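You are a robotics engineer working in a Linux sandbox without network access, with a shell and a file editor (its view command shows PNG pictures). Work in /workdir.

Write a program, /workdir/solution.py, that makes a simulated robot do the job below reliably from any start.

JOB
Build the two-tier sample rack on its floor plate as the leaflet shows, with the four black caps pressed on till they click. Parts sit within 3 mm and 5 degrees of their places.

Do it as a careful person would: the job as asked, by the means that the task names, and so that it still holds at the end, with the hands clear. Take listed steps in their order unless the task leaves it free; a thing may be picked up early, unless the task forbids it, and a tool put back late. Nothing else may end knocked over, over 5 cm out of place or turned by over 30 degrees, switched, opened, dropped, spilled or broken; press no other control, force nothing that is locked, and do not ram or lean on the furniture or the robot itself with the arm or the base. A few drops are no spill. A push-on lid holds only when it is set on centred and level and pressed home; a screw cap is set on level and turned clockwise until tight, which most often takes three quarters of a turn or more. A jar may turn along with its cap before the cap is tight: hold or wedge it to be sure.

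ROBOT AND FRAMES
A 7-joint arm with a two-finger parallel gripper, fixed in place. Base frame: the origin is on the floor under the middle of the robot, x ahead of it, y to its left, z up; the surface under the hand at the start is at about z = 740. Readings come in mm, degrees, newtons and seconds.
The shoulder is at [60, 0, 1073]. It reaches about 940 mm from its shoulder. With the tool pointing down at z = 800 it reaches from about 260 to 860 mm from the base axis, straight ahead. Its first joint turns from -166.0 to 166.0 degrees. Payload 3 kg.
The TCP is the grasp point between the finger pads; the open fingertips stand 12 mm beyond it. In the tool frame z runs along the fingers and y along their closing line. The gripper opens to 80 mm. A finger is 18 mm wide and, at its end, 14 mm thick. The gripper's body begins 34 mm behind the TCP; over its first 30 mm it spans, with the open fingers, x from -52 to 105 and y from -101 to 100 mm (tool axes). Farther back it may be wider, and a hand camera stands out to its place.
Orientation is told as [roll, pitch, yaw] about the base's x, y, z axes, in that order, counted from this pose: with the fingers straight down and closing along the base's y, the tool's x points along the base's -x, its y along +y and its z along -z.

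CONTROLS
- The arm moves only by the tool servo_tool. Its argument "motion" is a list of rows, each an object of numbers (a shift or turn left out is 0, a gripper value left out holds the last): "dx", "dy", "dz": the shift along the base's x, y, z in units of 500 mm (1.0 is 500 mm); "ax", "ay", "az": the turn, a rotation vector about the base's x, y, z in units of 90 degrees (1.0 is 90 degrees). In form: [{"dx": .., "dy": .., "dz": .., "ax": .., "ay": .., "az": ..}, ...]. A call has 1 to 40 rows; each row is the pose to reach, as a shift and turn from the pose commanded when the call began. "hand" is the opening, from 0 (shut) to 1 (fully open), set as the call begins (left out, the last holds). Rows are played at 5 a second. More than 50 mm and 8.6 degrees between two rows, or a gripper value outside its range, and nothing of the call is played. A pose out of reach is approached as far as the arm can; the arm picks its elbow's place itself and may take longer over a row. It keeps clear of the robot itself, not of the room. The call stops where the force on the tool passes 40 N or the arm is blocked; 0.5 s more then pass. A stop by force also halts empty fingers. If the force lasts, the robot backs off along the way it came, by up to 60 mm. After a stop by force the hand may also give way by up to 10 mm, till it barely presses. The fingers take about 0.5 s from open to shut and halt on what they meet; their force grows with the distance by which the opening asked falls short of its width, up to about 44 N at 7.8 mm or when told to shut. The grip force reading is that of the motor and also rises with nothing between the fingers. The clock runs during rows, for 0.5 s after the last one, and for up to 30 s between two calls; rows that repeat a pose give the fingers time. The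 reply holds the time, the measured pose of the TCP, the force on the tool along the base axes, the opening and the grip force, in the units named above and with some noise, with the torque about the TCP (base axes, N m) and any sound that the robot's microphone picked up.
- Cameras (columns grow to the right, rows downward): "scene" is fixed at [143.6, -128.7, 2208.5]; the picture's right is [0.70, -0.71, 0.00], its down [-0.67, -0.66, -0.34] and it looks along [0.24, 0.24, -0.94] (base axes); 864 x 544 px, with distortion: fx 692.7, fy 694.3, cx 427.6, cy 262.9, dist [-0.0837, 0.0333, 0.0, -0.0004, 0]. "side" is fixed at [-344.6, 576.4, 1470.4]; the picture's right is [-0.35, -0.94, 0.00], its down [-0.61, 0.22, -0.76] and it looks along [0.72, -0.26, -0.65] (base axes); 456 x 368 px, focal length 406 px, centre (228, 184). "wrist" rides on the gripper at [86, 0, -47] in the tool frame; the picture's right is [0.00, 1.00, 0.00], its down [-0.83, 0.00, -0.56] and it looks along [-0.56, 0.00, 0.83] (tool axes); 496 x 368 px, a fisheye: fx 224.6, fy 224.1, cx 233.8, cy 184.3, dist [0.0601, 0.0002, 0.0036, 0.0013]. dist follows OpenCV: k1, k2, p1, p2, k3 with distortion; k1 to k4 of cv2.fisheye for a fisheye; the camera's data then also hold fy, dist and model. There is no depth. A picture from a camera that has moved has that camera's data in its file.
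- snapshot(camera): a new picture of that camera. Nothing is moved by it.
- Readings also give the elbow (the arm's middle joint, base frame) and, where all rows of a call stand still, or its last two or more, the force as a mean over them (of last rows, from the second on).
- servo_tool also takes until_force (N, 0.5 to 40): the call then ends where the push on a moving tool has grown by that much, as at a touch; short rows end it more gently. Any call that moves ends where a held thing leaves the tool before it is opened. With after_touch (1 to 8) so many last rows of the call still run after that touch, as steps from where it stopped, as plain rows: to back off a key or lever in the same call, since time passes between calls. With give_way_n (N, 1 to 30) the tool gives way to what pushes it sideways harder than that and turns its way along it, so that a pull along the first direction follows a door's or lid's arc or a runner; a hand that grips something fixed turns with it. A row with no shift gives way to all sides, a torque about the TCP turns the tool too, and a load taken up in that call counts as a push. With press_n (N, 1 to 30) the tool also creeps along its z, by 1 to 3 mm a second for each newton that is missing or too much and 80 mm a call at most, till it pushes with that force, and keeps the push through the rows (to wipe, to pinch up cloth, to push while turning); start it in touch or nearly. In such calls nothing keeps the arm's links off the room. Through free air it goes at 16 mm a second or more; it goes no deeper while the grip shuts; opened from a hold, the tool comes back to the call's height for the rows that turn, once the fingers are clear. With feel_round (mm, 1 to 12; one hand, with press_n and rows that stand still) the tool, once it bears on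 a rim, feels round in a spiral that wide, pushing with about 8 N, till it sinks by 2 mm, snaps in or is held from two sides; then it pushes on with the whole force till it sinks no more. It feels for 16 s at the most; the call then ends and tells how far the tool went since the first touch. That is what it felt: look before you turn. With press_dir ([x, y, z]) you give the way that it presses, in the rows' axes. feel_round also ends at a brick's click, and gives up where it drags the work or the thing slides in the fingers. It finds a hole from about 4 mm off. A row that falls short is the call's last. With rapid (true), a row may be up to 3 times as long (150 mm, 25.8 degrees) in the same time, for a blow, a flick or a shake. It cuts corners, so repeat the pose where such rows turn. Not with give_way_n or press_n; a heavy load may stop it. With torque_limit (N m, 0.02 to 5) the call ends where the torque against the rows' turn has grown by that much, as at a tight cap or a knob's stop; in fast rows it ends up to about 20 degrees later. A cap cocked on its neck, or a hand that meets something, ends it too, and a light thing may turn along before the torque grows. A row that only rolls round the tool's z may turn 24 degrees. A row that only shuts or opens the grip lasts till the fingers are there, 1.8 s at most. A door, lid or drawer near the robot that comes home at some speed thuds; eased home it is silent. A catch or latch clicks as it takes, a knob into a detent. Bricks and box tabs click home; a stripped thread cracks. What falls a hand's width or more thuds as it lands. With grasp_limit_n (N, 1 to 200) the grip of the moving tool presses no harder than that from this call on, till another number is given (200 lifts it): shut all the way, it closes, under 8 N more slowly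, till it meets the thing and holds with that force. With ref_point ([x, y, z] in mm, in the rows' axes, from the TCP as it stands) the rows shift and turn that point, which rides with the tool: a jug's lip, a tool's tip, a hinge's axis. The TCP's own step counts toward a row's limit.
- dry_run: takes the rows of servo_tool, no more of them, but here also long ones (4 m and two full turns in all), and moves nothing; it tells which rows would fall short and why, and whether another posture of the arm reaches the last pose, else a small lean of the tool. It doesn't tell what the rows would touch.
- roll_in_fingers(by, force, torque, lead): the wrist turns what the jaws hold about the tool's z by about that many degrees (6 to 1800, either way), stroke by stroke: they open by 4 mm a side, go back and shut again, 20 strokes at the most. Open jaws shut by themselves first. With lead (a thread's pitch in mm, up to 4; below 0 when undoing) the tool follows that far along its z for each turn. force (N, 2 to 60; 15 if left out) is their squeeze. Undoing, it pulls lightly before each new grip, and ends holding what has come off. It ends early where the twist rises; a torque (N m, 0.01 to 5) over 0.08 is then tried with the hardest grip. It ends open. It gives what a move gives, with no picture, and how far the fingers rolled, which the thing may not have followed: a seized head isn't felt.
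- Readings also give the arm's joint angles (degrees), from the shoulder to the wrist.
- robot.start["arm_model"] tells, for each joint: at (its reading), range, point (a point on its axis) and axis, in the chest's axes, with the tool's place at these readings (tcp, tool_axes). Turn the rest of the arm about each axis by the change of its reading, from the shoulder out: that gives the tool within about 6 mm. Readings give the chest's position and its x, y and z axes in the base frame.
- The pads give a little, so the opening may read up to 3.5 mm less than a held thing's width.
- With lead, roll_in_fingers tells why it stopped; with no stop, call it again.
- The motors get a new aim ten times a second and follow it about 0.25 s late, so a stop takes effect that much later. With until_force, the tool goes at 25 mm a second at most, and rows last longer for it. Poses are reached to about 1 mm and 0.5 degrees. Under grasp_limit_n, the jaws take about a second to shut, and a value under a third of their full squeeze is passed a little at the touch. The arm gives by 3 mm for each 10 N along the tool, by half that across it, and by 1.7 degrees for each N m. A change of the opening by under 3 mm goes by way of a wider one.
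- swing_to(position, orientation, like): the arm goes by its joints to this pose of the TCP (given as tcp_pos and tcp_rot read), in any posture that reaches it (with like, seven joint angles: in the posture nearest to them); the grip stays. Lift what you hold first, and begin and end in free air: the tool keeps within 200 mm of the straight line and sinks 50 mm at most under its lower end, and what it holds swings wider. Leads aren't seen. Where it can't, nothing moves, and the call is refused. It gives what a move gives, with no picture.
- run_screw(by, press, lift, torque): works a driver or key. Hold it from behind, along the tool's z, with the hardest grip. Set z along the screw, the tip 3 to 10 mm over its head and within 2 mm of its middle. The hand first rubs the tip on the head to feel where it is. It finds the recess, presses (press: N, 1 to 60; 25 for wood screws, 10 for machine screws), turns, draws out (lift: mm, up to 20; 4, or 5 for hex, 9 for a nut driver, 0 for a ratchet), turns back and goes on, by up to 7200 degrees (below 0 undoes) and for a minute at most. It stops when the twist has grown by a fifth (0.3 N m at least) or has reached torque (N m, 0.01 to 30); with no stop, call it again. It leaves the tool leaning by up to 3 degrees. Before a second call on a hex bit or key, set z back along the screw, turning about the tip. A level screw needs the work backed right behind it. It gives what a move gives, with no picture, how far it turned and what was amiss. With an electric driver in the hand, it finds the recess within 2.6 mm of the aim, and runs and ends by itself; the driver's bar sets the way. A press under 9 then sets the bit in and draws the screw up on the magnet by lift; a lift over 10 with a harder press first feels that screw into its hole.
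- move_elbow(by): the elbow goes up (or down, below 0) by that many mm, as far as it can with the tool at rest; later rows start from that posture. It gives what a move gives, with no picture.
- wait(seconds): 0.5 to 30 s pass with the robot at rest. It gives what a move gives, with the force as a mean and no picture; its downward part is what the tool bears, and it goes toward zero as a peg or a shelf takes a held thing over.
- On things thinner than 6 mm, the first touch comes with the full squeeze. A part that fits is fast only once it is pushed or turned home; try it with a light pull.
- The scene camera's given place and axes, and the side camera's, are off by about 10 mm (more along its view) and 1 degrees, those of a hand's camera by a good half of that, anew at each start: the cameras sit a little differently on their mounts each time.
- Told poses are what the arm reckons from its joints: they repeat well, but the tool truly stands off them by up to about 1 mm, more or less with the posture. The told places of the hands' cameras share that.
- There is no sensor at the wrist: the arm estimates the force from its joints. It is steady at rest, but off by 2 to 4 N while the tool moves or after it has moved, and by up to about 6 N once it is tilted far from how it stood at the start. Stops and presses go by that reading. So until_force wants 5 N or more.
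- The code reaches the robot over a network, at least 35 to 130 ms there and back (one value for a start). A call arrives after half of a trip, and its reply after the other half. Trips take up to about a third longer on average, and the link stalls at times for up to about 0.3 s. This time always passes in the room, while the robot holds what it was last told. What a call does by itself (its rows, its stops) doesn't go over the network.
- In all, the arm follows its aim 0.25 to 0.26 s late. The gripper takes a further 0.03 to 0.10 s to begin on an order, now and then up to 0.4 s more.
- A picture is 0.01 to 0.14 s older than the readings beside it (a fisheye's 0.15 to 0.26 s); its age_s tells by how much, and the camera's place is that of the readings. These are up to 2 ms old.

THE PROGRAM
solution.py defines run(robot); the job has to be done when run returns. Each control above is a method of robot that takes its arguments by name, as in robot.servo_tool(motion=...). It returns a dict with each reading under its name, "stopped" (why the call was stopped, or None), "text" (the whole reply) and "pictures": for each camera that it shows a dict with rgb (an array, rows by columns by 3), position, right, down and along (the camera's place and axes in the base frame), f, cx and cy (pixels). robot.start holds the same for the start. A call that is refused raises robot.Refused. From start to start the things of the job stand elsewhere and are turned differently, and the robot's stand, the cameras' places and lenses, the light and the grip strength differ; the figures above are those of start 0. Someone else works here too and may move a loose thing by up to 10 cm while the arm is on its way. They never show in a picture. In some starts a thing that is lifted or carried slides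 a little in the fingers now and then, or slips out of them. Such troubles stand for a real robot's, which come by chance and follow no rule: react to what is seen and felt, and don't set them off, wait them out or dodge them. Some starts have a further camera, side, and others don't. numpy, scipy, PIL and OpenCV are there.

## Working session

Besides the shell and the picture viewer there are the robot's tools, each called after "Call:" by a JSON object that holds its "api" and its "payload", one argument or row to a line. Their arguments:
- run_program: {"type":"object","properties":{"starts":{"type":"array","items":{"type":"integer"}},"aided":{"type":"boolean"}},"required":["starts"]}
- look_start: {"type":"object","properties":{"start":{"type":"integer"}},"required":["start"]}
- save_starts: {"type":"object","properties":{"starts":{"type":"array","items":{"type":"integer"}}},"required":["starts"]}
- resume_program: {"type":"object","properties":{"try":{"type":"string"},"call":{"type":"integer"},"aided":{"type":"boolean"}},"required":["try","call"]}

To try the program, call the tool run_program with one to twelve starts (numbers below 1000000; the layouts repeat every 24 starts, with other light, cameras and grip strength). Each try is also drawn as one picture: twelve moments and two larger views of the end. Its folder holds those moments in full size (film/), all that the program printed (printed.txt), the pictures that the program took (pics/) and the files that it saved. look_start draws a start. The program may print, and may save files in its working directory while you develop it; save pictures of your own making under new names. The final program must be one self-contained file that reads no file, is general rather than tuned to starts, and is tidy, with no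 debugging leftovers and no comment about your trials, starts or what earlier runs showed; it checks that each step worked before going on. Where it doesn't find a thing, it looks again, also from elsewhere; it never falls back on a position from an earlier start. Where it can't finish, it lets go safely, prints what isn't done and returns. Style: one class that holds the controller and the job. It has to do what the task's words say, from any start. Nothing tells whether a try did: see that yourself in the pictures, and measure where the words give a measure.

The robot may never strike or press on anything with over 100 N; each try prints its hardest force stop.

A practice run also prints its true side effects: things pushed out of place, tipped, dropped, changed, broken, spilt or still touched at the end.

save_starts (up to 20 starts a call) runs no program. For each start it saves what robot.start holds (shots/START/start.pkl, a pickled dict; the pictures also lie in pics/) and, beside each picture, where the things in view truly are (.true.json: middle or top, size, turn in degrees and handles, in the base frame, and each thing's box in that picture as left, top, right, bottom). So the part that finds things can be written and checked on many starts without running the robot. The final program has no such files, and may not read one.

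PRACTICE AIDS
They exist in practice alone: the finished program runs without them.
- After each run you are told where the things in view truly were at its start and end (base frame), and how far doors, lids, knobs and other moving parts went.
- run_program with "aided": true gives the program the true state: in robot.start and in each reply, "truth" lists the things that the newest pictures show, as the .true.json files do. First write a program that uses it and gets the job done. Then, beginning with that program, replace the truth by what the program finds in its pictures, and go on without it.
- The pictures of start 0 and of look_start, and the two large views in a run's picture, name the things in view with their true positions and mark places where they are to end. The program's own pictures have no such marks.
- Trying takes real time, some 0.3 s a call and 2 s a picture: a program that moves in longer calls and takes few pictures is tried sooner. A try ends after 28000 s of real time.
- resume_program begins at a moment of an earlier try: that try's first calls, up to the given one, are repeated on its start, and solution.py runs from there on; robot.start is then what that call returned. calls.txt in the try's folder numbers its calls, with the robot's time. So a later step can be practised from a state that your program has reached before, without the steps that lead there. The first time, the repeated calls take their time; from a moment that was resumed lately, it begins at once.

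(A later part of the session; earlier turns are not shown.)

Call:
{"api": "run_program", "payload": {
  "starts": [52,49,50,51,54,55,57,58],
  "aided": false
}}

```text
start 52: the program ran to its end; ended at 1106 s after 574 calls; force stops 0; side effects: none; picture: runs/033_start52/film.png
truly, at the start (base frame, mm): rack floor plate middle [591.0, 325.0, 756.0], turned -43.0 degrees; end frame middle [527.0, 434.0, 766.0], turned 123.0 degrees; end frame middle [505.0, 610.0, 808.0], turned -76.0 degrees; rack beam middle [391.0, 337.0, 751.0], turned -40.0 degrees; rack beam middle [523.0, 133.0, 751.0], turned 87.0 degrees; deck bar middle [800.0, 184.0, 748.0], turned 32.0 degrees; deck bar middle [651.0, -4.0, 748.0], turned -18.0 degrees; deck bar middle [758.0, 123.0, 748.0], turned 52.0 degrees; end frame middle [345.0, 552.0, 808.0], turned -118.0 degrees; end frame middle [318.0, 721.0, 800.0], turned -17.0 degrees; rack beam middle [369.0, 271.0, 751.0], turned -49.0 degrees; rack beam middle [324.0, 240.0, 751.0], turned 131.0 degrees; deck bar middle [920.0, 68.0, 748.0], turned 7.0 degrees; deck bar middle [725.0, -55.0, 748.0], turned 148.0 degrees; deck bar middle [824.0, -25.0, 748.0], turned 49.0 degrees; guard bollard middle [422.0, 398.0, 763.0], turned -130.0 degrees
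truly, at the end (base frame, mm): rack floor plate middle [591.0, 325.0, 756.0], turned -43.0 degrees; end frame middle [673.0, 260.0, 811.0], turned 136.0 degrees; end frame middle [523.0, 402.0, 811.0], turned -43.0 degrees; rack beam middle [632.0, 367.0, 830.0], turned -43.0 degrees; rack beam middle [563.0, 295.0, 830.0], turned 137.0 degrees; deck bar middle [596.0, 331.0, 831.0], turned 136.0 degrees; deck bar middle [638.0, 291.0, 831.0], turned -43.0 degrees; deck bar middle [555.0, 371.0, 831.0], turned 137.0 degrees; end frame middle [672.0, 260.0, 911.0], turned 136.0 degrees; end frame middle [523.0, 402.0, 911.0], turned -43.0 degrees; rack beam middle [631.0, 368.0, 930.0], turned -43.0 degrees; rack beam middle [564.0, 295.0, 930.0], turned 136.0 degrees; deck bar middle [555.0, 371.0, 931.0], turned -44.0 degrees; deck bar middle [597.0, 332.0, 931.0], turned 136.0 degrees; deck bar middle [639.0, 291.0, 931.0], turned 136.0 degrees; guard bollard middle [463.0, 350.0, 774.0], turned -129.0 degrees
Setback: the fingers missed a cap.
The rack is built.

start 49: the program ran to its end; ended at 1122 s after 546 calls; force stops 0; side effects: none; picture: runs/033_start49/film.png
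truly, at the start (base frame, mm): rack floor plate middle [382.0, 453.0, 756.0], turned -45.0 degrees; end frame middle [445.0, 566.0, 800.0], turned 44.0 degrees; end frame middle [272.0, 711.0, 808.0], turned 151.0 degrees; rack beam middle [145.0, 524.0, 751.0], turned -43.0 degrees; rack beam middle [362.0, 251.0, 751.0], turned -42.0 degrees; deck bar middle [535.0, 244.0, 748.0], turned 165.0 degrees; deck bar middle [645.0, 176.0, 748.0], turned -34.0 degrees; deck bar middle [487.0, 310.0, 748.0], turned -45.0 degrees; end frame middle [231.0, 571.0, 808.0], turned 134.0 degrees; end frame middle [112.0, 739.0, 815.0], turned -41.0 degrees; rack beam middle [129.0, 401.0, 751.0], turned 154.0 degrees; rack beam middle [300.0, 259.0, 751.0], turned -44.0 degrees; deck bar middle [771.0, 153.0, 748.0], turned -2.0 degrees; deck bar middle [438.0, 107.0, 748.0], turned 44.0 degrees; deck bar middle [684.0, 34.0, 748.0], turned -83.0 degrees; guard bollard middle [-99.0, 701.0, 763.0], turned 166.0 degrees
truly, at the end (base frame, mm): rack floor plate middle [382.0, 453.0, 756.0], turned -45.0 degrees; end frame middle [316.0, 533.0, 811.0], turned -45.0 degrees; end frame middle [462.0, 387.0, 811.0], turned 135.0 degrees; rack beam middle [425.0, 495.0, 830.0], turned -45.0 degrees; rack beam middle [426.0, 495.0, 930.0], turned 135.0 degrees; deck bar middle [388.0, 458.0, 831.0], turned 135.0 degrees; deck bar middle [348.0, 501.0, 931.0], turned -45.0 degrees; deck bar middle [430.0, 419.0, 831.0], turned -45.0 degrees; end frame middle [462.0, 387.0, 911.0], turned 135.0 degrees; end frame middle [316.0, 533.0, 911.0], turned -45.0 degrees; rack beam middle [354.0, 425.0, 830.0], turned 135.0 degrees; rack beam middle [355.0, 425.0, 930.0], turned -45.0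 degrees; deck bar middle [430.0, 419.0, 931.0], turned -45.0 degrees; deck bar middle [348.0, 500.0, 831.0], turned 136.0 degrees; deck bar middle [389.0, 459.0, 931.0], turned -45.0 degrees; guard bollard middle [255.0, 481.0, 774.0], turned 135.0 degrees
The rack is built.

start 50: the program ran to its end; ended at 1538 s after 708 calls; force stops 0; side effects: none; picture: runs/033_start50/film.png
truly, at the start (base frame, mm): rack floor plate middle [417.0, 384.0, 756.0], turned -50.0 degrees; end frame middle [318.0, 702.0, 800.0], turned 51.0 degrees; end frame middle [493.0, 538.0, 800.0], turned -142.0 degrees; rack beam middle [245.0, 370.0, 751.0], turned -38.0 degrees; rack beam middle [423.0, 207.0, 751.0], turned -44.0 degrees; deck bar middle [683.0, 313.0, 748.0], turned 66.0 degrees; deck bar middle [571.0, 194.0, 748.0], turned 94.0 degrees; deck bar middle [635.0, 89.0, 748.0], turned 68.0 degrees; end frame middle [134.0, 715.0, 800.0], turned 139.0 degrees; end frame middle [245.0, 632.0, 815.0], turned -78.0 degrees; rack beam middle [174.0, 339.0, 751.0], turned -39.0 degrees; rack beam middle [369.0, 164.0, 751.0], turned -24.0 degrees; deck bar middle [821.0, 119.0, 748.0], turned -83.0 degrees; deck bar middle [571.0, -1.0, 748.0], turned 155.0 degrees; deck bar middle [766.0, 183.0, 748.0], turned 141.0 degrees; guard bollard middle [246.0, 767.0, 763.0], turned 62.0 degrees
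truly, at the end (base frame, mm): rack floor plate middle [417.0, 384.0, 756.0], turned -50.0 degrees; end frame middle [358.0, 470.0, 811.0], turned -50.0 degrees; end frame middle [491.0, 312.0, 811.0], turned 130.0 degrees; rack beam middle [386.0, 358.0, 930.0], turned -50.0 degrees; rack beam middle [463.0, 423.0, 930.0], turned 130.0 degrees; deck bar middle [386.0, 435.0, 831.0], turned 131.0 degrees; deck bar middle [423.0, 390.0, 831.0], turned 131.0 degrees; deck bar middle [423.0, 390.0, 931.0], turned 131.0 degrees; end frame middle [490.0, 312.0, 911.0], turned 130.0 degrees; end frame middle [358.0, 469.0, 911.0], turned -49.0 degrees; rack beam middle [386.0, 359.0, 830.0], turned -50.0 degrees; rack beam middle [463.0, 423.0, 830.0], turned -50.0 degrees; deck bar middle [462.0, 346.0, 831.0], turned -49.0 degrees; deck bar middle [461.0, 346.0, 931.0], turned 131.0 degrees; deck bar middle [386.0, 435.0, 931.0], turned 131.0 degrees; guard bollard middle [293.0, 424.0, 774.0], turned -168.0 degrees
Setback: a bollard slipped out of the fingers.
Setback: the fingers missed a bar.
Setback: a frame slipped out of the fingers.
Setback: a beam slipped out of the fingers.
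Setback: a bar slipped out of the fingers.
The rack is built.

start 51: the program ran to its end; ended at 1033 s after 498 calls; force stops 0; side effects: none; picture: runs/033_start51/film.png
truly, at the start (base frame, mm): rack floor plate middle [601.0, -109.0, 756.0], turned -94.0 degrees; end frame middle [368.0, 183.0, 800.0], turned -80.0 degrees; end frame middle [614.0, 164.0, 815.0], turned -95.0 degrees; rack beam middle [412.0, 13.0, 751.0], turned 67.0 degrees; rack beam middle [332.0, -382.0, 751.0], turned 101.0 degrees; deck bar middle [457.0, -480.0, 748.0], turned 174.0 degrees; deck bar middle [607.0, -431.0, 748.0], turned -63.0 degrees; deck bar middle [662.0, -333.0, 748.0], turned -108.0 degrees; end frame middle [642.0, 237.0, 815.0], turned -127.0 degrees; end frame middle [580.0, 386.0, 800.0], turned 129.0 degrees; rack beam middle [306.0, 19.0, 751.0], turned -101.0 degrees; rack beam middle [445.0, -240.0, 751.0], turned -103.0 degrees; deck bar middle [464.0, -384.0, 748.0], turned -83.0 degrees; deck bar middle [359.0, -531.0, 748.0], turned -114.0 degrees; deck bar middle [589.0, -551.0, 748.0], turned -88.0 degrees; guard bollard middle [440.0, 293.0, 763.0], turned -134.0 degrees
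truly, at the end (base frame, mm): rack floor plate middle [601.0, -109.0, 756.0], turned -94.0 degrees; end frame middle [603.0, -213.0, 811.0], turned 86.0 degrees; end frame middle [618.0, -7.0, 811.0], turned -94.0 degrees; rack beam middle [560.0, -106.0, 830.0], turned 86.0 degrees; rack beam middle [660.0, -115.0, 930.0], turned 86.0 degrees; deck bar middle [614.0, -52.0, 931.0], turned -94.0 degrees; deck bar middle [615.0, -52.0, 831.0], turned -94.0 degrees; deck bar middle [609.0, -110.0, 831.0], turned -94.0 degrees; end frame middle [618.0, -7.0, 911.0], turned -94.0 degrees; end frame middle [602.0, -213.0, 911.0], turned 86.0 degrees; rack beam middle [560.0, -107.0, 930.0], turned -94.0 degrees; rack beam middle [661.0, -114.0, 830.0], turned -94.0 degrees; deck bar middle [604.0, -168.0, 931.0], turned -94.0 degrees; deck bar middle [606.0, -168.0, 831.0], turned -94.0 degrees; deck bar middle [609.0, -110.0, 931.0], turned -95.0 degrees; guard bollard middle [540.0, 6.0, 774.0], turned -157.0 degrees
Setback: a cap slipped out of the fingers.
The rack is built.

start 54: the program ran to its end; ended at 1121 s after 527 calls; force stops 0; side effects: none; picture: runs/033_start54/film.png
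truly, at the start (base frame, mm): rack floor plate middle [512.0, 299.0, 756.0], turned -49.0 degrees; end frame middle [421.0, 472.0, 815.0], turned -45.0 degrees; end frame middle [388.0, 561.0, 811.0], turned -42.0 degrees; rack beam middle [291.0, 250.0, 751.0], turned -46.0 degrees; rack beam middle [513.0, -3.0, 751.0], turned -43.0 degrees; deck bar middle [763.0, 229.0, 748.0], turned -16.0 degrees; deck bar middle [870.0, -106.0, 748.0], turned -125.0 degrees; deck bar middle [830.0, 191.0, 748.0], turned -53.0 degrees; end frame middle [332.0, 562.0, 816.0], turned -44.0 degrees; end frame middle [292.0, 689.0, 800.0], turned -71.0 degrees; rack beam middle [344.0, 136.0, 751.0], turned 135.0 degrees; rack beam middle [484.0, 131.0, 751.0], turned -49.0 degrees; deck bar middle [892.0, 26.0, 748.0], turned -110.0 degrees; deck bar middle [731.0, 100.0, 748.0], turned -99.0 degrees; deck bar middle [704.0, -45.0, 748.0], turned -7.0 degrees; guard bollard middle [214.0, 371.0, 763.0], turned 126.0 degrees
truly, at the end (base frame, mm): rack floor plate middle [512.0, 299.0, 756.0], turned -49.0 degrees; end frame middle [450.0, 383.0, 811.0], turned -49.0 degrees; end frame middle [587.0, 228.0, 811.0], turned 132.0 degrees; rack beam middle [556.0, 339.0, 830.0], turned -48.0 degrees; rack beam middle [557.0, 339.0, 930.0], turned -48.0 degrees; deck bar middle [518.0, 306.0, 831.0], turned -48.0 degrees; deck bar middle [479.0, 349.0, 931.0], turned -48.0 degrees; deck bar middle [519.0, 305.0, 931.0], turned -48.0 degrees; end frame middle [450.0, 384.0, 911.0], turned -48.0 degrees; end frame middle [588.0, 228.0, 911.0], turned 132.0 degrees; rack beam middle [481.0, 273.0, 830.0], turned 132.0 degrees; rack beam middle [482.0, 273.0, 930.0], turned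 -48.0 degrees; deck bar middle [557.0, 261.0, 931.0], turned -48.0 degrees; deck bar middle [480.0, 349.0, 831.0], turned -48.0 degrees; deck bar middle [557.0, 262.0, 831.0], turned -48.0 degrees; guard bollard middle [387.0, 335.0, 774.0], turned 105.0 degrees
Setback: the fingers missed a beam.
The rack is built.

start 55: the program ran to its end; ended at 1090 s after 567 calls; force stops 1, the hardest at 40 N; side effects: none; picture: runs/033_start55/film.png
truly, at the start (base frame, mm): rack floor plate middle [533.0, -112.0, 756.0], turned 105.0 degrees; end frame middle [428.0, 136.0, 808.0], turned -79.0 degrees; end frame middle [470.0, 408.0, 808.0], turned 23.0 degrees; rack beam middle [330.0, 22.0, 751.0], turned -96.0 degrees; rack beam middle [317.0, -283.0, 751.0], turned 89.0 degrees; deck bar middle [478.0, -344.0, 748.0], turned -176.0 degrees; deck bar middle [578.0, -606.0, 748.0], turned -58.0 degrees; deck bar middle [576.0, -362.0, 748.0], turned -170.0 degrees; end frame middle [411.0, 298.0, 808.0], turned 86.0 degrees; end frame middle [578.0, 366.0, 800.0], turned 22.0 degrees; rack beam middle [276.0, -44.0, 751.0], turned -98.0 degrees; rack beam middle [263.0, -348.0, 751.0], turned 99.0 degrees; deck bar middle [357.0, -320.0, 748.0], turned -5.0 degrees; deck bar middle [551.0, -491.0, 748.0], turned 38.0 degrees; deck bar middle [375.0, -535.0, 748.0], turned 90.0 degrees; guard bollard middle [317.0, 164.0, 763.0], turned -81.0 degrees
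truly, at the end (base frame, mm): rack floor plate middle [533.0, -112.0, 756.0], turned 105.0 degrees; end frame middle [550.0, -214.0, 811.0], turned 105.0 degrees; end frame middle [496.0, -15.0, 811.0], turned -75.0 degrees; rack beam middle [474.0, -128.0, 830.0], turned -75.0 degrees; rack beam middle [475.0, -129.0, 930.0], turned 105.0 degrees; deck bar middle [523.0, -116.0, 831.0], turned 105.0 degrees; deck bar middle [508.0, -60.0, 931.0], turned -75.0 degrees; deck bar middle [539.0, -171.0, 831.0], turned -75.0 degrees; end frame middle [497.0, -15.0, 911.0], turned -75.0 degrees; end frame middle [550.0, -215.0, 911.0], turned 105.0 degrees; rack beam middle [571.0, -102.0, 930.0], turned -75.0 degrees; rack beam middle [572.0, -102.0, 830.0], turned 105.0 degrees; deck bar middle [523.0, -115.0, 931.0], turned 106.0 degrees; deck bar middle [507.0, -59.0, 831.0], turned 105.0 degrees; deck bar middle [538.0, -172.0, 931.0], turned 106.0 degrees; guard bollard middle [629.0, -201.0, 774.0], turned -158.0 degrees
Setback: a beam is not seen in its place.
The rack is built.

start 57: the program ran to its end; ended at 1099 s after 569 calls; force stops 0; side effects: none; picture: runs/033_start57/film.png
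truly, at the start (base frame, mm): rack floor plate middle [504.0, 399.0, 756.0], turned -51.0 degrees; end frame middle [391.0, 719.0, 808.0], turned 166.0 degrees; end frame middle [361.0, 799.0, 808.0], turned -54.0 degrees; rack beam middle [279.0, 419.0, 751.0], turned -35.0 degrees; rack beam middle [508.0, 177.0, 751.0], turned -39.0 degrees; deck bar middle [771.0, 319.0, 748.0], turned -116.0 degrees; deck bar middle [874.0, 191.0, 748.0], turned -71.0 degrees; deck bar middle [696.0, 265.0, 748.0], turned 10.0 degrees; end frame middle [155.0, 756.0, 800.0], turned -89.0 degrees; end frame middle [26.0, 649.0, 800.0], turned -164.0 degrees; rack beam middle [275.0, 342.0, 751.0], turned -49.0 degrees; rack beam middle [550.0, 45.0, 751.0], turned -35.0 degrees; deck bar middle [620.0, 177.0, 748.0], turned -125.0 degrees; deck bar middle [812.0, -2.0, 748.0], turned -141.0 degrees; deck bar middle [736.0, 121.0, 748.0], turned -76.0 degrees; guard bollard middle [381.0, 321.0, 763.0], turned -164.0 degrees
truly, at the end (base frame, mm): rack floor plate middle [504.0, 399.0, 756.0], turned -51.0 degrees; end frame middle [576.0, 325.0, 811.0], turned 129.0 degrees; end frame middle [447.0, 486.0, 811.0], turned -51.0 degrees; rack beam middle [550.0, 438.0, 830.0], turned -51.0 degrees; rack beam middle [472.0, 375.0, 830.0], turned 129.0 degrees; deck bar middle [547.0, 359.0, 831.0], turned -51.0 degrees; deck bar middle [548.0, 359.0, 931.0], turned -51.0 degrees; deck bar middle [511.0, 405.0, 831.0], turned -51.0 degrees; end frame middle [448.0, 487.0, 911.0], turned -51.0 degrees; end frame middle [577.0, 325.0, 911.0], turned 129.0 degrees; rack beam middle [473.0, 375.0, 930.0], turned -51.0 degrees; rack beam middle [552.0, 436.0, 930.0], turned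 -52.0 degrees; deck bar middle [475.0, 451.0, 831.0], turned -51.0 degrees; deck bar middle [511.0, 405.0, 931.0], turned -52.0 degrees; deck bar middle [475.0, 450.0, 931.0], turned -51.0 degrees; guard bollard middle [381.0, 442.0, 774.0], turned -167.0 degrees
Setback: a bar slipped out of the fingers.
Setback: a frame slipped out of the fingers.
Setback: a beam slipped out of the fingers.
Setback: a beam slipped out of the fingers.
The rack is built.

start 58: the program did not end by itself; ended at 53 s after 35 calls; force stops 0; side effects: none; picture: runs/033_start58/film.png
truly, at the start (base frame, mm): rack floor plate middle [493.0, -195.0, 756.0], turned -92.0 degrees; end frame middle [442.0, 83.0, 808.0], turned -93.0 degrees; end frame middle [625.0, 113.0, 800.0], turned 18.0 degrees; rack beam middle [332.0, -52.0, 751.0], turned -84.0 degrees; rack beam middle [380.0, -278.0, 751.0], turned -91.0 degrees; deck bar middle [641.0, -264.0, 748.0], turned -13.0 degrees; deck bar middle [602.0, -595.0, 748.0], turned -52.0 degrees; deck bar middle [429.0, -517.0, 748.0], turned -95.0 degrees; end frame middle [447.0, 317.0, 800.0], turned 106.0 degrees; end frame middle [480.0, 197.0, 815.0], turned -113.0 degrees; rack beam middle [276.0, 20.0, 751.0], turned -96.0 degrees; rack beam middle [264.0, -282.0, 751.0], turned -83.0 degrees; deck bar middle [398.0, -442.0, 748.0], turned -91.0 degrees; deck bar middle [455.0, -651.0, 748.0], turned 165.0 degrees; deck bar middle [467.0, -395.0, 748.0], turned 95.0 degrees; guard bollard middle [255.0, 239.0, 763.0], turned 9.0 degrees
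truly, at the end (base frame, mm): rack floor plate middle [493.0, -195.0, 756.0], turned -92.0 degrees; end frame middle [442.0, 83.0, 808.0], turned -93.0 degrees; end frame middle [625.0, 113.0, 800.0], turned 18.0 degrees; rack beam middle [332.0, -52.0, 751.0], turned -84.0 degrees; rack beam middle [380.0, -278.0, 751.0], turned -91.0 degrees; deck bar middle [641.0, -264.0, 748.0], turned -13.0 degrees; deck bar middle [602.0, -595.0, 748.0], turned -52.0 degrees; deck bar middle [429.0, -517.0, 748.0], turned -95.0 degrees; end frame middle [447.0, 317.0, 800.0], turned 106.0 degrees; end frame middle [480.0, 197.0, 815.0], turned -113.0 degrees; rack beam middle [276.0, 20.0, 751.0], turned -96.0 degrees; rack beam middle [264.0, -282.0, 751.0], turned -83.0 degrees; deck bar middle [398.0, -442.0, 748.0], turned -91.0 degrees; deck bar middle [455.0, -651.0, 748.0], turned 165.0 degrees; deck bar middle [467.0, -395.0, 748.0], turned 95.0 degrees; guard bollard middle [255.0, 239.0, 763.0], turned 9.0 degrees
```

```bash
cd /workdir; ls runs/033_start58; tail -5 runs/033_start58/calls.txt; cat runs/033_start58/printed.txt | tail -20; tail -30 runs/033_start58/log.txt
```

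```text
calls.txt
film
film.png
log.txt
pics
printed.txt
solution.py
31 46.6 s snapshot
32 48.8 s servo_tool
33 48.9 s snapshot
34 52.4 s servo_tool
35 52.5 s snapshot
#0 #1   10 swung 51.61 to -0.81 [-23.6, -19.7, -0.4, 142.7, -0.2, 66.8, 0.3] in 1.6
#2 #3   16 swung 55.15 to -5.16 [-77.4, -19.7, -2.5, 142.6, -0.9, 66.9, 1.0] in 1.5
#4 #5 #6 #7   29 swung 36.15 to -0.12 [-5.5, 15.4, 0.2, 100.9, -10.5, 67.6, -63.1] in 1.6
#8 #9 #10 #11 #12 #13 #14 #15   52 mount [3.1, -2.2, 7.5] [-0.1, -0.1, -0.2] plate [493.0, -195.4, 740.0] -91.86 q 0.94
```

```bash
cd /workdir; wc -l src/*; cat src/h_job.py
```

```text
   173 src/a_geom.py
   131 src/b_parts.py
    63 src/c_view.py
    35 src/d_colour.py
   118 src/e_fit.py
   324 src/f_find.py
   386 src/g_plan.py
   852 src/h_job.py
    25 src/i_dev.py
  2107 total
# ---------------------------------------------------------------- the job

def rack_places():
    """The leaflet's steps, part by part: the kind of the part and its pose on the plate."""
    places = [('bollard', shift(x, PIN_Y, PLATE_TOP)) for x in (-POST_X, POST_X)]
    for z in (PLATE_TOP, PLATE_TOP + TIER):
        places += [('frame', shift(-POST_X, RACK_Y, z)), ('frame', shift(POST_X, RACK_Y, z) @ turn(0, 0, 180))]
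        places += [('beam', shift(0, RACK_Y + y, z + POCKET_FLOOR)) for y in (POST_Y, -POST_Y)]
        places += [('bar', shift(x, RACK_Y, z + POCKET_FLOOR + 4.5)) for x in (0, -SLOT_PITCH, SLOT_PITCH)]
    return places + [('cap', shift(x, RACK_Y + y, PLATE_TOP + 2 * TIER))
                     for x in (-POST_X, POST_X) for y in (-POST_Y, POST_Y)]


def suits(thing, number):
    """Whether a part is of the right sort for this place: the frames that latch a cap belong in the upper tier."""
    return thing.kind != 'frame' or thing.latches == (PLACES[number][1][2, 3] > TIER)


def on_rail(seat):
    """The pose of a cap that is turned as on this seat, but stands on the middle of the frame's top rail."""
    return shift(*(0, 0, RAIL_TOP) - seat[:3, 3]) @ seat


PLACES = rack_places()
CAP_SEATS = [seat for y in (-POST_Y, POST_Y) for seat in like_poses('cap', shift(0, y, TIER))]
ROW_KEYS, STILL = ('dx', 'dy', 'dz', 'ax', 'ay', 'az'), [np.zeros(6)] * 3
# How far over its place a part hangs clear of the rack, and where it enters its guides.
CLEAR = {'bollard': 40, 'frame': 35, 'beam': 62, 'bar': 50, 'cap': 35}
ENTRY = {'bollard': 29, 'frame': 25, 'beam': 35, 'bar': 19, 'cap': 25}
# How far off its place a part may be seen, and how far over it it may be felt, and still be home.
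SEEN_HOME, FELT_HOME = 4.5, 7.5
HOVER, CAP_PRESS = 80.0, 25.0
# The frames look alike, but only two have spigots that latch a cap. On those, a cap rests this far over home
# till it is pressed.
LATCH_HEIGHT = 1.3
# How many actions may pass without a further part being built in, and how many of them a setback counts for.
PATIENCE, SETBACK = 70, 5


class RackBuilder:
    """Drives the arm and builds the rack. An action that goes wrong raises RuntimeError and is made good."""

    def __init__(self, robot):
        self.robot, self.reading = robot, robot.start
        picture = robot.start['pictures']['wrist']
        self.lens, self.mount = make_lens(picture), np.eye(4)
        self.camera = inverse(self.tool) @ camera_pose(picture)
        self.things, self.lost = [], [make_thing(kind, np.eye(4)) for kind in Counter(KIT).elements()]
        self.plate, self.holder, self.bench, self.clutter = None, None, None, None
        self.held, self.grasp, self.in_hand, self.grip_width = None, None, None, 0.0
        self.focus, self.tried, self.rounds, self.clicked, self.patience = None, [], 0, False, PATIENCE

    def log(self, *words):  # DEV
        print('%4.0f' % self.reading['time'], *[np.round(w, 2 if np.ndim(w) == 0 else 1).tolist() if isinstance(w, (float, np.ndarray, np.floating)) else w for w in words], file=LOG, flush=True)  # DEV

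    # ------------------------------------------------------------ what is known

    def bodies(self, *without):
        return [(SHAPES[kind], pose) for thing in all_but(self.things, without) for kind, pose in members(thing)]

    def loose(self, *kinds):
        return [thing for thing in self.things if thing.kind in (kinds or KIT) and thing.place is None]

    def built(self):
        return [thing for thing in self.things if thing.place is not None]

    def open_places(self):
        filled = [(kind, inverse(self.plate.pose) @ pose) for thing in self.built() for kind, pose in members(thing)]
        return [number for number, (wanted, place) in enumerate(PLACES)
                if not any(kind == wanted and pose_gap(kind, pose, place) < SEEN_HOME for kind, pose in filled)]

    def missing(self):
        return Counter(thing.kind for thing in self.lost)

    def add(self, kind, pose):
        """Takes note of a thing that is found. A part is the nearest of those that were lost."""
        thing = min((thing for thing in self.lost if thing.kind == kind),
                    key=lambda thing: pose_gap(kind, thing.pose, pose), default=make_thing(kind, pose))
        if pose_gap(kind, thing.pose, pose) > 30 and not thing.caps:
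            thing.latches = None
        thing.pose, thing.place, thing.seen_closely = pose, None, False
        self.things, self.lost = self.things + [thing], all_but(self.lost, [thing])
        return thing

    def forget(self, *things):
        self.things, self.lost = all_but(self.things, things), self.lost + list(things)

    def join(self, frame, cap):
        """A cap that has clicked is part of its frame from now on."""
        frame.caps.append(inverse(frame.pose) @ cap.pose)
        frame.latches, self.things = True, all_but(self.things, [cap])

    def unsorted_frames(self):
        """The loose frames of which it isn't known whether they latch a cap. Two of one sort tell the rest."""
        frames = [thing for thing in self.things if thing.kind == 'frame']
        for sort, frame in product((True, False), frames):
            if frame.latches is None and sum(other.latches is sort for other in frames) == 2:
                frame.latches = not sort
        return [frame for frame in self.loose('frame') if frame.latches is None]

    def rack_middle(self):
        return apply(self.plate.pose, (0, RACK_Y, 10 * len(self.built())))

    def rack_distance(self, thing):
        """How far a part's middle lies outside the rack's posts."""
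        local = apply(inverse(self.plate.pose), middle_of(thing))
        return norm(np.maximum(abs(local[:2] - (0, RACK_Y)) - (POST_X, POST_Y), 0))

    # ------------------------------------------------------------ moving

    @property
    def tool(self):
        return tool_pose(self.reading)

    def note(self, reading):
        """Takes in the robot's reply, and checks that a held part is still there."""
        way = np.subtract(reading['tcp_pos'], self.reading['tcp_pos'])
        self.reading = reading
        self.clicked |= 'snap' in reading['text'].partition('heard')[2]
        dev_reading(self)  # DEV
        if self.held:
            self.held.pose = self.tool @ self.in_hand
            if reading['width'] < self.grip_width - 5:
                lost, self.held = self.held, None
                self.forget(lost)
                self.focus, self.tried = (middle_of(lost) - unit(way) * min(norm(way), 110)) * (1, 1, 0), []
                raise RuntimeError(f'a {lost.kind} slipped out of the fingers')

    def servo(self, steps, **options):
        """Plays rows, each a shift and a turn from where the tool is."""
        rows = [dict(zip(ROW_KEYS, map(float, np.divide(step, (500, 500, 500, 90, 90, 90))))) for step in steps]
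        self.note(self.robot.servo_tool(motion=rows, **options))

    def move(self, poses, stride=45, rest=2, **options):
        """Goes through these poses, or past those that are just out of reach. False where a touch stopped it."""
        shortfalls = 0
        while poses:
            start = self.tool
            poses = spaced(start, poses, stride)
            batch = list(takewhile(lambda pose: norm(turn_between(start, pose)) < 150, poses[:38]))
            batch += batch[-1:] * rest * (len(batch) == len(poses))
            self.servo([np.r_[pose[:3, 3] - start[:3, 3], turn_between(start, pose)] for pose in batch], **options)
            if self.reading['stopped']:
                return False
            short_row = re.search(r'out of reach.*?row (\d+)', self.reading['text'])
            if short_row and not is_near(self.tool, batch[-1], 3, 2):
                batch, shortfalls = batch[:int(short_row[1])], shortfalls + 1
                if shortfalls > 6 or not is_near(self.tool, batch[-1], 25, 8):
                    self.tried += self.tried[-1:]
                    raise RuntimeError('a pose was out of reach')
            poses = poses[len(batch):]
        return True

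    def set_hand(self, opening):
        self.servo(STILL, hand=float(opening / 80))

    def carried(self):
        """Points of the open hand and of what it holds, in the tool frame."""
        points = hand_shape(80).points[::3]
        return np.vstack([points, apply(self.in_hand, SHAPES[self.held.kind].points[::3])]) if self.held else points

    def raised(self, pose, way=UP):
        """The pose, moved this way till it is clear of everything, and brought within reach."""
        heights, carried = height_map(self.things, self.held), self.carried()
        for _ in range(2):
            pose = shift(*way * lift_needed(heights, into_reach(pose), carried) / way[2]) @ pose
        return into_reach(shift(0, 0, lift_needed(heights, into_reach(pose), carried)) @ pose)

    def travel(self, goal, **options):
        dev_drop(self, route(self.tool, goal, height_map(self.things, self.held), self.carried()))  # DEV
        if not self.move(route(self.tool, goal, height_map(self.things, self.held), self.carried()), **options):
            self.focus = self.tool[:3, 3]
            raise RuntimeError('the hand was stopped on its way')

    def hover(self, pose, way=UP, **options):
        """Travels as near to a pose as is clear of everything."""
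        self.travel(self.raised(pose, way), **options)
        self.right_elbow()

    def right_elbow(self):
        """The arm lets its elbow drift aside; this brings it back on top, in steps so small that the tool stays put.

        Close to the robot, it is set a little to that side on which the forearm keeps clear of the shoulder.
        """
        start, arm, cramped = self.reading, posture(self.tool), span(self.tool) < 235
        goal = joint_angles(self.tool) + cramped * np.array([-22, 0, 26, 0, 15, 0, -10])
        aside = abs((start['elbow'] - SHOULDER) @ unit(np.cross(UP, arm.wrist)))
        if arm.bend > 15 and (aside > 30 or abs(start['joint angles'][2] - goal[2]) > (15 if cramped else 40)):
            with suppress(self.robot.Refused):
                for angles in np.linspace(start['joint angles'], goal, int(aside / 80) + 2)[1:]:
                    self.note(self.robot.swing_to(position=start['tcp_pos'], orientation=start['tcp_rot'],
                                                  like=angles.tolist()))
            self.log('swung', aside, 'to', (self.reading['elbow'] - SHOULDER) @ unit(np.cross(UP, arm.wrist)), self.reading['joint angles'], 'in', self.reading['time'] - start['time'])  # DEV

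    # ------------------------------------------------------------ seeing

    def look(self, margin=5):
        shot = self.robot.snapshot(camera='wrist')
        picture = shot['pictures']['wrist']
        dev_picture(self, picture, shot)  # DEV
        clear = clear_of_hand(self.lens, self.camera @ self.mount, self.reading['width'], margin)
        return make_view(picture, self.lens, camera_pose(picture) @ self.mount, clear)

    def look_from(self, poses, margin=5):
        views = []
        for pose in poses:
            self.hover(pose, unit(UP - 2 * (pose @ self.camera)[:3, 2]), hand=1.0)
            views.append(self.look(margin))
        return views

    def look_at(self, spot, stations, margin=5):
        """Pictures of a spot from these stations: each a side, a slope and a distance."""
        return self.look_from([viewpoint(self.camera, spot, *station) for station in stations], margin)

    def overview(self, spot, margin=5):
        """Pictures of the whole bench round this spot, from higher than anything on it."""
        bearing = heading(spot - SHOULDER) + 12 * self.next_round()
        inner = [from_polar(390, bearing + side, 1040, 0, 10) for side in (56, 28, 0, -28, -56)]
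        outer = [from_polar(620, bearing + side, 1050, -10, 3, 70) for side in (-62, -36, -10, 16, 42)]
        return self.look_from(inner + outer, margin)

    def next_round(self):
        """0, 1 and -1 in turn, so that one round of pictures is not taken from where the last one was."""
        self.rounds += 1
        return self.rounds % 3 - 1

    def survey(self):
        """Finds the plate, checks the camera's mount against it, and then finds everything else."""
        lenses = [(picture, make_lens(picture)) for picture in self.robot.start['pictures'].values()]
        views = [make_view(picture, lens, camera_pose(picture), lens.field) for picture, lens in lenses]
        rough = (self.plate.pose if self.plate else find_board(views, 'plate', (400, 0), 700))[:3, 3]
        self.things, self.mount = [], np.eye(4)
        views = self.overview(rough, 14)
        self.lens.bench = bench_tone([view.rgb for view in views])
        for view in views:
            view.colours = classify(view.rgb, self.lens.bench)
        self.plate = self.add('plate', find_board(views, 'plate', rough, 400))
        middle = self.plate.pose[:3, 3]
        leaflet = self.add('leaflet', find_board(views, 'leaflet', middle, 600))
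        views += self.look_at(middle, [(90, 56, 290), (165, 75, 270), (80, 80, 235), (0, 50, 280), (0, 82, 230),
                                       (-85, 60, 290)], 14)
        self.mount, self.plate.pose = fit_mount(views, label_forward(views, self.plate.pose))
        self.log('mount', self.mount[:3, 3], turn_between(np.eye(4), self.mount), 'plate', self.plate.pose[:3, 3], heading(self.plate.pose[:3, 0]), 'q', fit(views, SHAPES['plate'], self.plate.pose, LEVEL, reaches=())[1])  # DEV
        if fit(views, SHAPES['plate'], self.plate.pose, LEVEL, reaches=())[1] < SURE['plate']:
            raise RuntimeError('the floor plate was not found')
        self.holder = self.add('holder', find_board(views, 'holder', middle, 600))
        for thing in leaflet, self.holder:
            thing.pose = fit(views, SHAPES[thing.kind], thing.pose, LEVEL, self.bodies(thing), (10, 6, 4, 3, 2))[0]
        self.bench = find_bench(views, middle)
        self.find_missing(views, middle, 720, 148)
        self.clutter = find_clutter(views, self.bench, self.bodies())

    def find_missing(self, views, centre, radius, height):
        if self.missing():
            space = carve(views, centre, radius, height, self.bench)
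            for thing in self.things:
                for member in members(thing):
                    clear_space(space, *member)
            for kind in filter(self.missing().get, KIT):
                for pose in find(views, space, kind, self.missing()[kind], self.bodies()):
                    self.add(kind, pose)
                    if self.clutter is not None or tilt(pose) > 15: self.log('found', kind, pose[:3, 3], tilt(pose), 'rack', self.rack_distance(self.things[-1]))  # DEV
        self.log('missing', dict(self.missing()))  # DEV

    def refit(self, views, thing):
        """Updates a loose part's pose. False where the views don't show a part there."""
< truncated lines 277-565 >
...)] * 2)
        home = self.tool[2, 3] + TIER - RAIL_TOP
        self.log('rail', self.height_over(rail), self.reading['contact_force'])  # DEV
        self.in_hand = inverse(self.tool) @ shift(0, 0, -self.height_over(rail)) @ self.held.pose
        self.move([self.holding_at(rail, CLEAR['cap'])], 12, 0)
        self.enter(frame, place, 7.0)
        self.move([shift(0, 0, home + 3 - self.tool[2, 3]) @ self.tool], 1)
        aim = self.tool[2, 3]
        while self.tool[2, 3] - aim < 1.7 and aim > home - 3 and not self.clicked:
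            self.servo([(0, 0, -0.5, 0, 0, 0)] * 2)
            aim -= 0.5
            self.log('  aim', aim - home, self.tool[2, 3] - home, self.reading['contact_force'])  # DEV
        return self.tool[2, 3] - home

    def try_cap_on(self, frame):
        """Finds out with the held cap whether a frame latches it, if the hand has room there."""
        def has_room(seat):
            return self.can_let_go(frame.pose @ seat) and self.can_let_go(frame.pose @ on_rail(seat))

        place = next(filter(has_room, self.easiest(frame.pose, CAP_SEATS)), None)
        for _ in range(2):
            if place is not None and frame.latches is None:
                height = self.feel_latch(frame, place)
                self.log('LATCH', height, self.clicked, frame.pose[:3, 3])  # DEV
                if self.clicked:
                    cap = self.let_go()
                    cap.pose, self.clicked = frame.pose @ place, False
                    self.join(frame, cap)
                    return
                if 0.15 < abs(height - LATCH_HEIGHT / 2) < 1.1:
                    frame.latches = bool(height > LATCH_HEIGHT / 2)
                self.move([shift(0, 0, CLEAR['cap']) @ self.tool], 4, 0)

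    # ------------------------------------------------------------ getting at parts

    def free_spots(self, thing, count=3):
        """Places on the bench, the best first, where a part would lie freely and within easy reach."""
        others = [other for other in self.things if other is not thing]
        points = [apply(other.pose, SHAPES[other.kind].points[::4]) for other in others]
        tall = [own for own, other in zip(points, others) if other.kind in ('plate', 'frame', 'leaflet')]
        spots = ground_grid(self.plate.pose[:3, 3], 640, BENCH_Z)[::4, ::4].reshape(-1, 3)
        size, radius = SHAPES[thing.kind].radius, norm(spots[:, :2] - SHOULDER[:2])
        gaps = [cKDTree(np.vstack(group)[:, :2]).query(spots[:, :2])[0] for group in (points + [self.clutter], tall)]
        spare = np.min([gaps[0] - max(size, 35), gaps[1] - 130, inside_by(self.bench, spots) - size - 60,
                        radius - 340, 700 - radius], axis=0)
        chosen = []
        for _ in range(count):
            chosen.append(spots[spare.argmax()])
            spare[norm(spots - chosen[-1]) < 70] = -np.inf
        return chosen

    def plan_aside(self, thing, *ignored):
        bodies = self.bodies(thing, *ignored)
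        if not is_covered(thing.kind, thing.pose, bodies):
            plans = (plan_aside(thing.kind, thing.pose, self.free_spots(thing, count), bodies, self.tried)
                     for count in (2, 6))
            return next(filter(None, plans), None)
        return None

    def plan_drag(self, thing, *ignored):
        def is_free(pose):
            points = apply(pose, SHAPES[thing.kind].points[::4])
            gap = norm(points[:, None] - self.clutter).min(initial=np.inf)
            return inside_by(self.bench, points).min() > 30 and gap > 20

        bodies = self.bodies(thing, *ignored)
        if not is_covered(thing.kind, thing.pose, bodies):
            return plan_drag(thing.kind, thing.pose, bodies, self.tried, is_free)
        return None

    def look_closer(self, thing):
        """Finds out from near by how a part lies. False where it is upright or that has been done."""
        if thing.seen_closely or tilt(thing.pose) < 15:
            return False
        self.forget(thing)
        self.look_around(middle_of(thing))
        return True

    def put_aside(self, thing):
        """Moves a part to a free spot, and turns it toward upright. False where the hand can't get at it."""
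        plan = self.plan_aside(thing)
        self.log('aside', thing.kind, thing.place, plan and plan.end[:3, 3], plan and tilt(plan.end))  # DEV
        if not plan:
            return False
        touched = [other for other in all_but(self.loose() + self.built(), [thing])
                   if thing.place is None and gap_between(thing, other) < 3]
        self.pick(thing, plan)
        self.set_down(plan.end)
        self.tried = self.tried if tilt(thing.pose) > 15 else []
        if touched:
            self.look_around(middle_of(touched[0]))
        return True

    def drag(self, thing):
        """Draws a flat part under the shut fingers' tips to where it can be taken. False where that is no help."""
        plan = self.plan_drag(thing)
        if not plan:
            return False
        start, end = plan
        self.log('DRAG', thing.kind, polar(start), polar(end))  # DEV
        tool = self.approach(thing, start, 0)
        if not self.move([tool @ shift(0, 0, -25), shift(0, 0, 6) @ tool], 5, 0, until_force=10):
            raise RuntimeError(f'the hand met something over a {thing.kind}')
        self.move([shift(0, 0, -4) @ tool], 2, 0, until_force=5)
        before, stroke = self.tool[:2, 3], np.r_[(end - start)[:3, 3], turn_between(start, end)]
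        self.servo(np.outer(np.linspace(0, 1, 31), stroke), press_n=7, press_dir=[0, 0, -1])
        thing.pose = shift(*self.tool[:2, 3] - before) @ thing.pose
        self.move([shift(0, 0, 40) @ self.tool], 10, 0)
        self.look_around(middle_of(thing))
        return True

    def unblock(self, planner, thing):
        """Puts aside a loose part for which the planner finds no way to this one. False where there is none."""
        near = [other for other in self.loose() if other is not thing and gap_between(thing, other) < 100]
        if not planner(thing, *near):
            return False
        near.sort(key=lambda other: (not planner(thing, other), gap_between(thing, other)))
        return any(map(self.put_aside, near))

    def dismantle(self):
        """Takes a part of the latest step out of the rack again. False where that can't be done."""
        parts = sorted(self.built(), key=lambda thing: -thing.place)
        return any(map(self.put_aside, takewhile(lambda thing: thing.kind == parts[0].kind, parts)))

    def dig_out(self, thing):
        """Takes a part out of the rack where the rack keeps the hand from this one."""
        beside = plan_lift(thing.kind, thing.pose, self.bodies(*self.loose()))
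        alone = plan_lift(thing.kind, thing.pose, self.bodies(*self.loose(), *self.built()))
        return bool(not beside and (alone or self.lies_on_plate(thing)) and self.dismantle())

    def free(self, things):
        """Does one thing toward having one of these parts upright and easy to take. False where nothing helps."""
        ways = (self.look_closer, self.put_aside, partial(self.unblock, self.plan_aside),
                self.drag, partial(self.unblock, self.plan_drag), self.dig_out)
        return any(way(thing) for way in ways for thing in things)

    def lies_on_plate(self, thing):
        local = apply(inverse(self.plate.pose) @ thing.pose, SHAPES[thing.kind].points)
        return (abs(local[:, :2]) < (130, 82)).all(1).any()

    def is_stray(self, thing, kind, target):
        """Whether a loose part lies on the plate, has fallen over, or is shut in once such a part is at the target."""
        if self.lies_on_plate(thing) or (tilt(thing.pose) > 15 and (thing.kind != 'frame' or kind == 'frame')):
            return True
        beside = plan_lift(thing.kind, thing.pose, self.bodies(*self.loose()) + [(SHAPES[kind], target)])
        alone = plan_lift(thing.kind, thing.pose, self.bodies(*self.loose(), *self.built()))
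        return not (beside and alone) or beside.cost > alone.cost + 1.5

    # ------------------------------------------------------------ the steps

    def choose(self, things, ends):
        """The part to bring to one of the ends, and the plan for it. Those that lie near the rack go first."""
        choices = [(thing, plan_transfer(thing.kind, thing.pose, ends, self.bodies(thing), self.tried, exact=True))
                   for thing in things if not is_covered(thing.kind, thing.pose, self.bodies(thing))]
        return min((choice for choice in choices if choice[1]), default=(None, None),
                   key=lambda choice: choice[1].cost + ramp(self.rack_distance(choice[0]), 0, 250))

    def get_at(self, kind, things):
        """Does one thing toward having one of these parts, or another of their kind, ready to take."""
        if self.free(things):
            return
        if things and not self.missing()[kind]:
            self.focus, self.tried = middle_of(things[0]), []
            self.forget(things[0])
            raise RuntimeError(f'no {kind} can be got at')
        self.comb_bench(kind)

    def sort_frames(self):
        """Does one thing toward knowing which frames latch a cap, and so belong in the upper tier."""
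        frames = self.unsorted_frames()
        if self.free(sorted((frame for frame in frames if tilt(frame.pose) > 3), key=lambda frame: -tilt(frame.pose))):
            return
        frames = [frame for frame in frames if tilt(frame.pose) <= 3] or frames
        cap, plan = self.choose(self.loose('cap'), [frame.pose @ seat for frame in frames for seat in CAP_SEATS])
        if not plan:
            self.get_at('cap', self.loose('cap'))
            return
        self.pick(cap, plan)
        for frame in frames:
            if self.held and DEV.mode: self.try_cap_on(frame); continue  # DEV
            if self.held and self.unsorted_frames():
                self.try_cap_on(frame)
        self.clear_hand()
        if all(frame.latches is None for frame in frames):
            self.free(frames[self.next_round() % len(frames):])

    def adopt(self):
        """Counts the loose parts that sit in open places to the rack. A cap is pressed home instead."""
        for number in self.open_places():
            kind, target = PLACES[number][0], self.plate.pose @ PLACES[number][1]
            for thing in self.loose(kind):
                if pose_gap(kind, thing.pose, target) < SEEN_HOME:
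                    thing.pose, self.tried = target, []
                    if kind != 'cap':
                        thing.place = number
                    elif not self.is_misbuilt():
                        self.press_cap(thing)

    def is_misbuilt(self):
        """Whether a frame may be in the wrong tier, or a part is lacking under those of a later step."""
        first = self.open_places()[0]
        self.unsorted_frames()
        return any(not suits(thing, thing.place) or (thing.place > first and thing.kind != PLACES[first][0])
                   for thing in self.built())

    def advance(self, number):
        """Does one thing toward filling this place."""
        kind, target = PLACES[number][0], self.plate.pose @ PLACES[number][1]
        if self.is_misbuilt() and (self.free([thing for thing in self.loose() if self.lies_on_plate(thing)])
                                   or self.dismantle()):
            return
        if kind == 'frame' and self.unsorted_frames():
            self.sort_frames()
            return
        things = [thing for thing in self.loose(kind) if suits(thing, number)]
        thing, plan = self.choose(things, like_poses(kind, target))
        if self.free([other for other in all_but(self.loose(), [thing]) if self.is_stray(other, kind, target)]):
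            return
        if plan:
            place = inverse(self.plate.pose) @ plan.end
            self.pick(thing, plan)
            self.insert(place)
        else:
            self.get_at(kind, things)

    def inspect(self):
        """Looks from three sides whether the parts are still in their places."""
        middle = apply(self.plate.pose, (0, RACK_Y, 130))
        views = self.look_at(middle, [(-70, 50, 270), (0, 45, 270), (0, 80, 270), (70, 50, 270)])
        self.review(views, self.built(), middle)

    def clear_hand(self):
        """Sets a held part down on a free spot, and draws the hand clear."""
        if self.held:
            kind = self.held.kind
            self.move([shift(0, 0, 20) @ self.tool], 5, 0)
            poses = self.easiest(np.eye(4), on_bench(kind, self.free_spots(self.held, 2), sum(STAGES[kind], [])))
            self.set_down(next(filter(self.can_let_go, poses), poses[0]))
        else:
            with suppress(RuntimeError):
                self.move([into_reach(self.tool @ shift(0, 0, -40), 190)], 10, 0)
        with suppress(RuntimeError):
            self.move([self.raised(self.tool)], 20, 0)
        self.right_elbow()

    def recover(self):
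        """Frees the hand and looks at where the trouble was."""
        focus = self.focus
        self.clear_hand()
        if self.clutter is not None:
            self.look_around(focus)
            self.search(self.rack_middle())

    def work(self):
        """Does the next thing that the job needs. True once the rack stands and is checked."""
        if self.clutter is None:
            self.survey()
            self.focus = self.holder.pose[:3, 3]
            self.search(self.focus)
        self.adopt()
        if self.open_places():
            self.advance(self.open_places()[0])
            return False
        self.inspect()
        self.adopt()
        return not self.open_places()

    def build(self):
        fewest, troubled = len(PLACES), False
        while self.patience > 0:
            try:
                if troubled:
                    self.recover()
                if self.work():
                    print('The rack is built.')
                    return
                troubled, self.patience = False, self.patience - 1
            except Exception as setback:
                print(f'Setback: {setback}.')
                self.log('TROUBLE', str(setback), '' if type(setback) is RuntimeError else 'BUG ' + traceback.format_exc())  # DEV
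                troubled, self.patience = True, self.patience - SETBACK
            if len(self.open_places()) < fewest:
                fewest, self.patience = len(self.open_places()), PATIENCE
            if len(PLACES) - fewest >= DEV.until or self.reading['time'] > DEV.limit: break  # DEV
        with suppress(RuntimeError, self.robot.Refused):
            self.clear_hand()
        left = Counter(PLACES[number][0] for number in self.open_places())
        print('Not done:', ', '.join(f'{count} x {kind}' for kind, count in left.items()) or 'the last check')


def run(robot):
    try:  # DEV
      dev_setup()  # DEV
      RackBuilder(robot).build()
    finally:  # DEV
      dev_save()  # DEV
```

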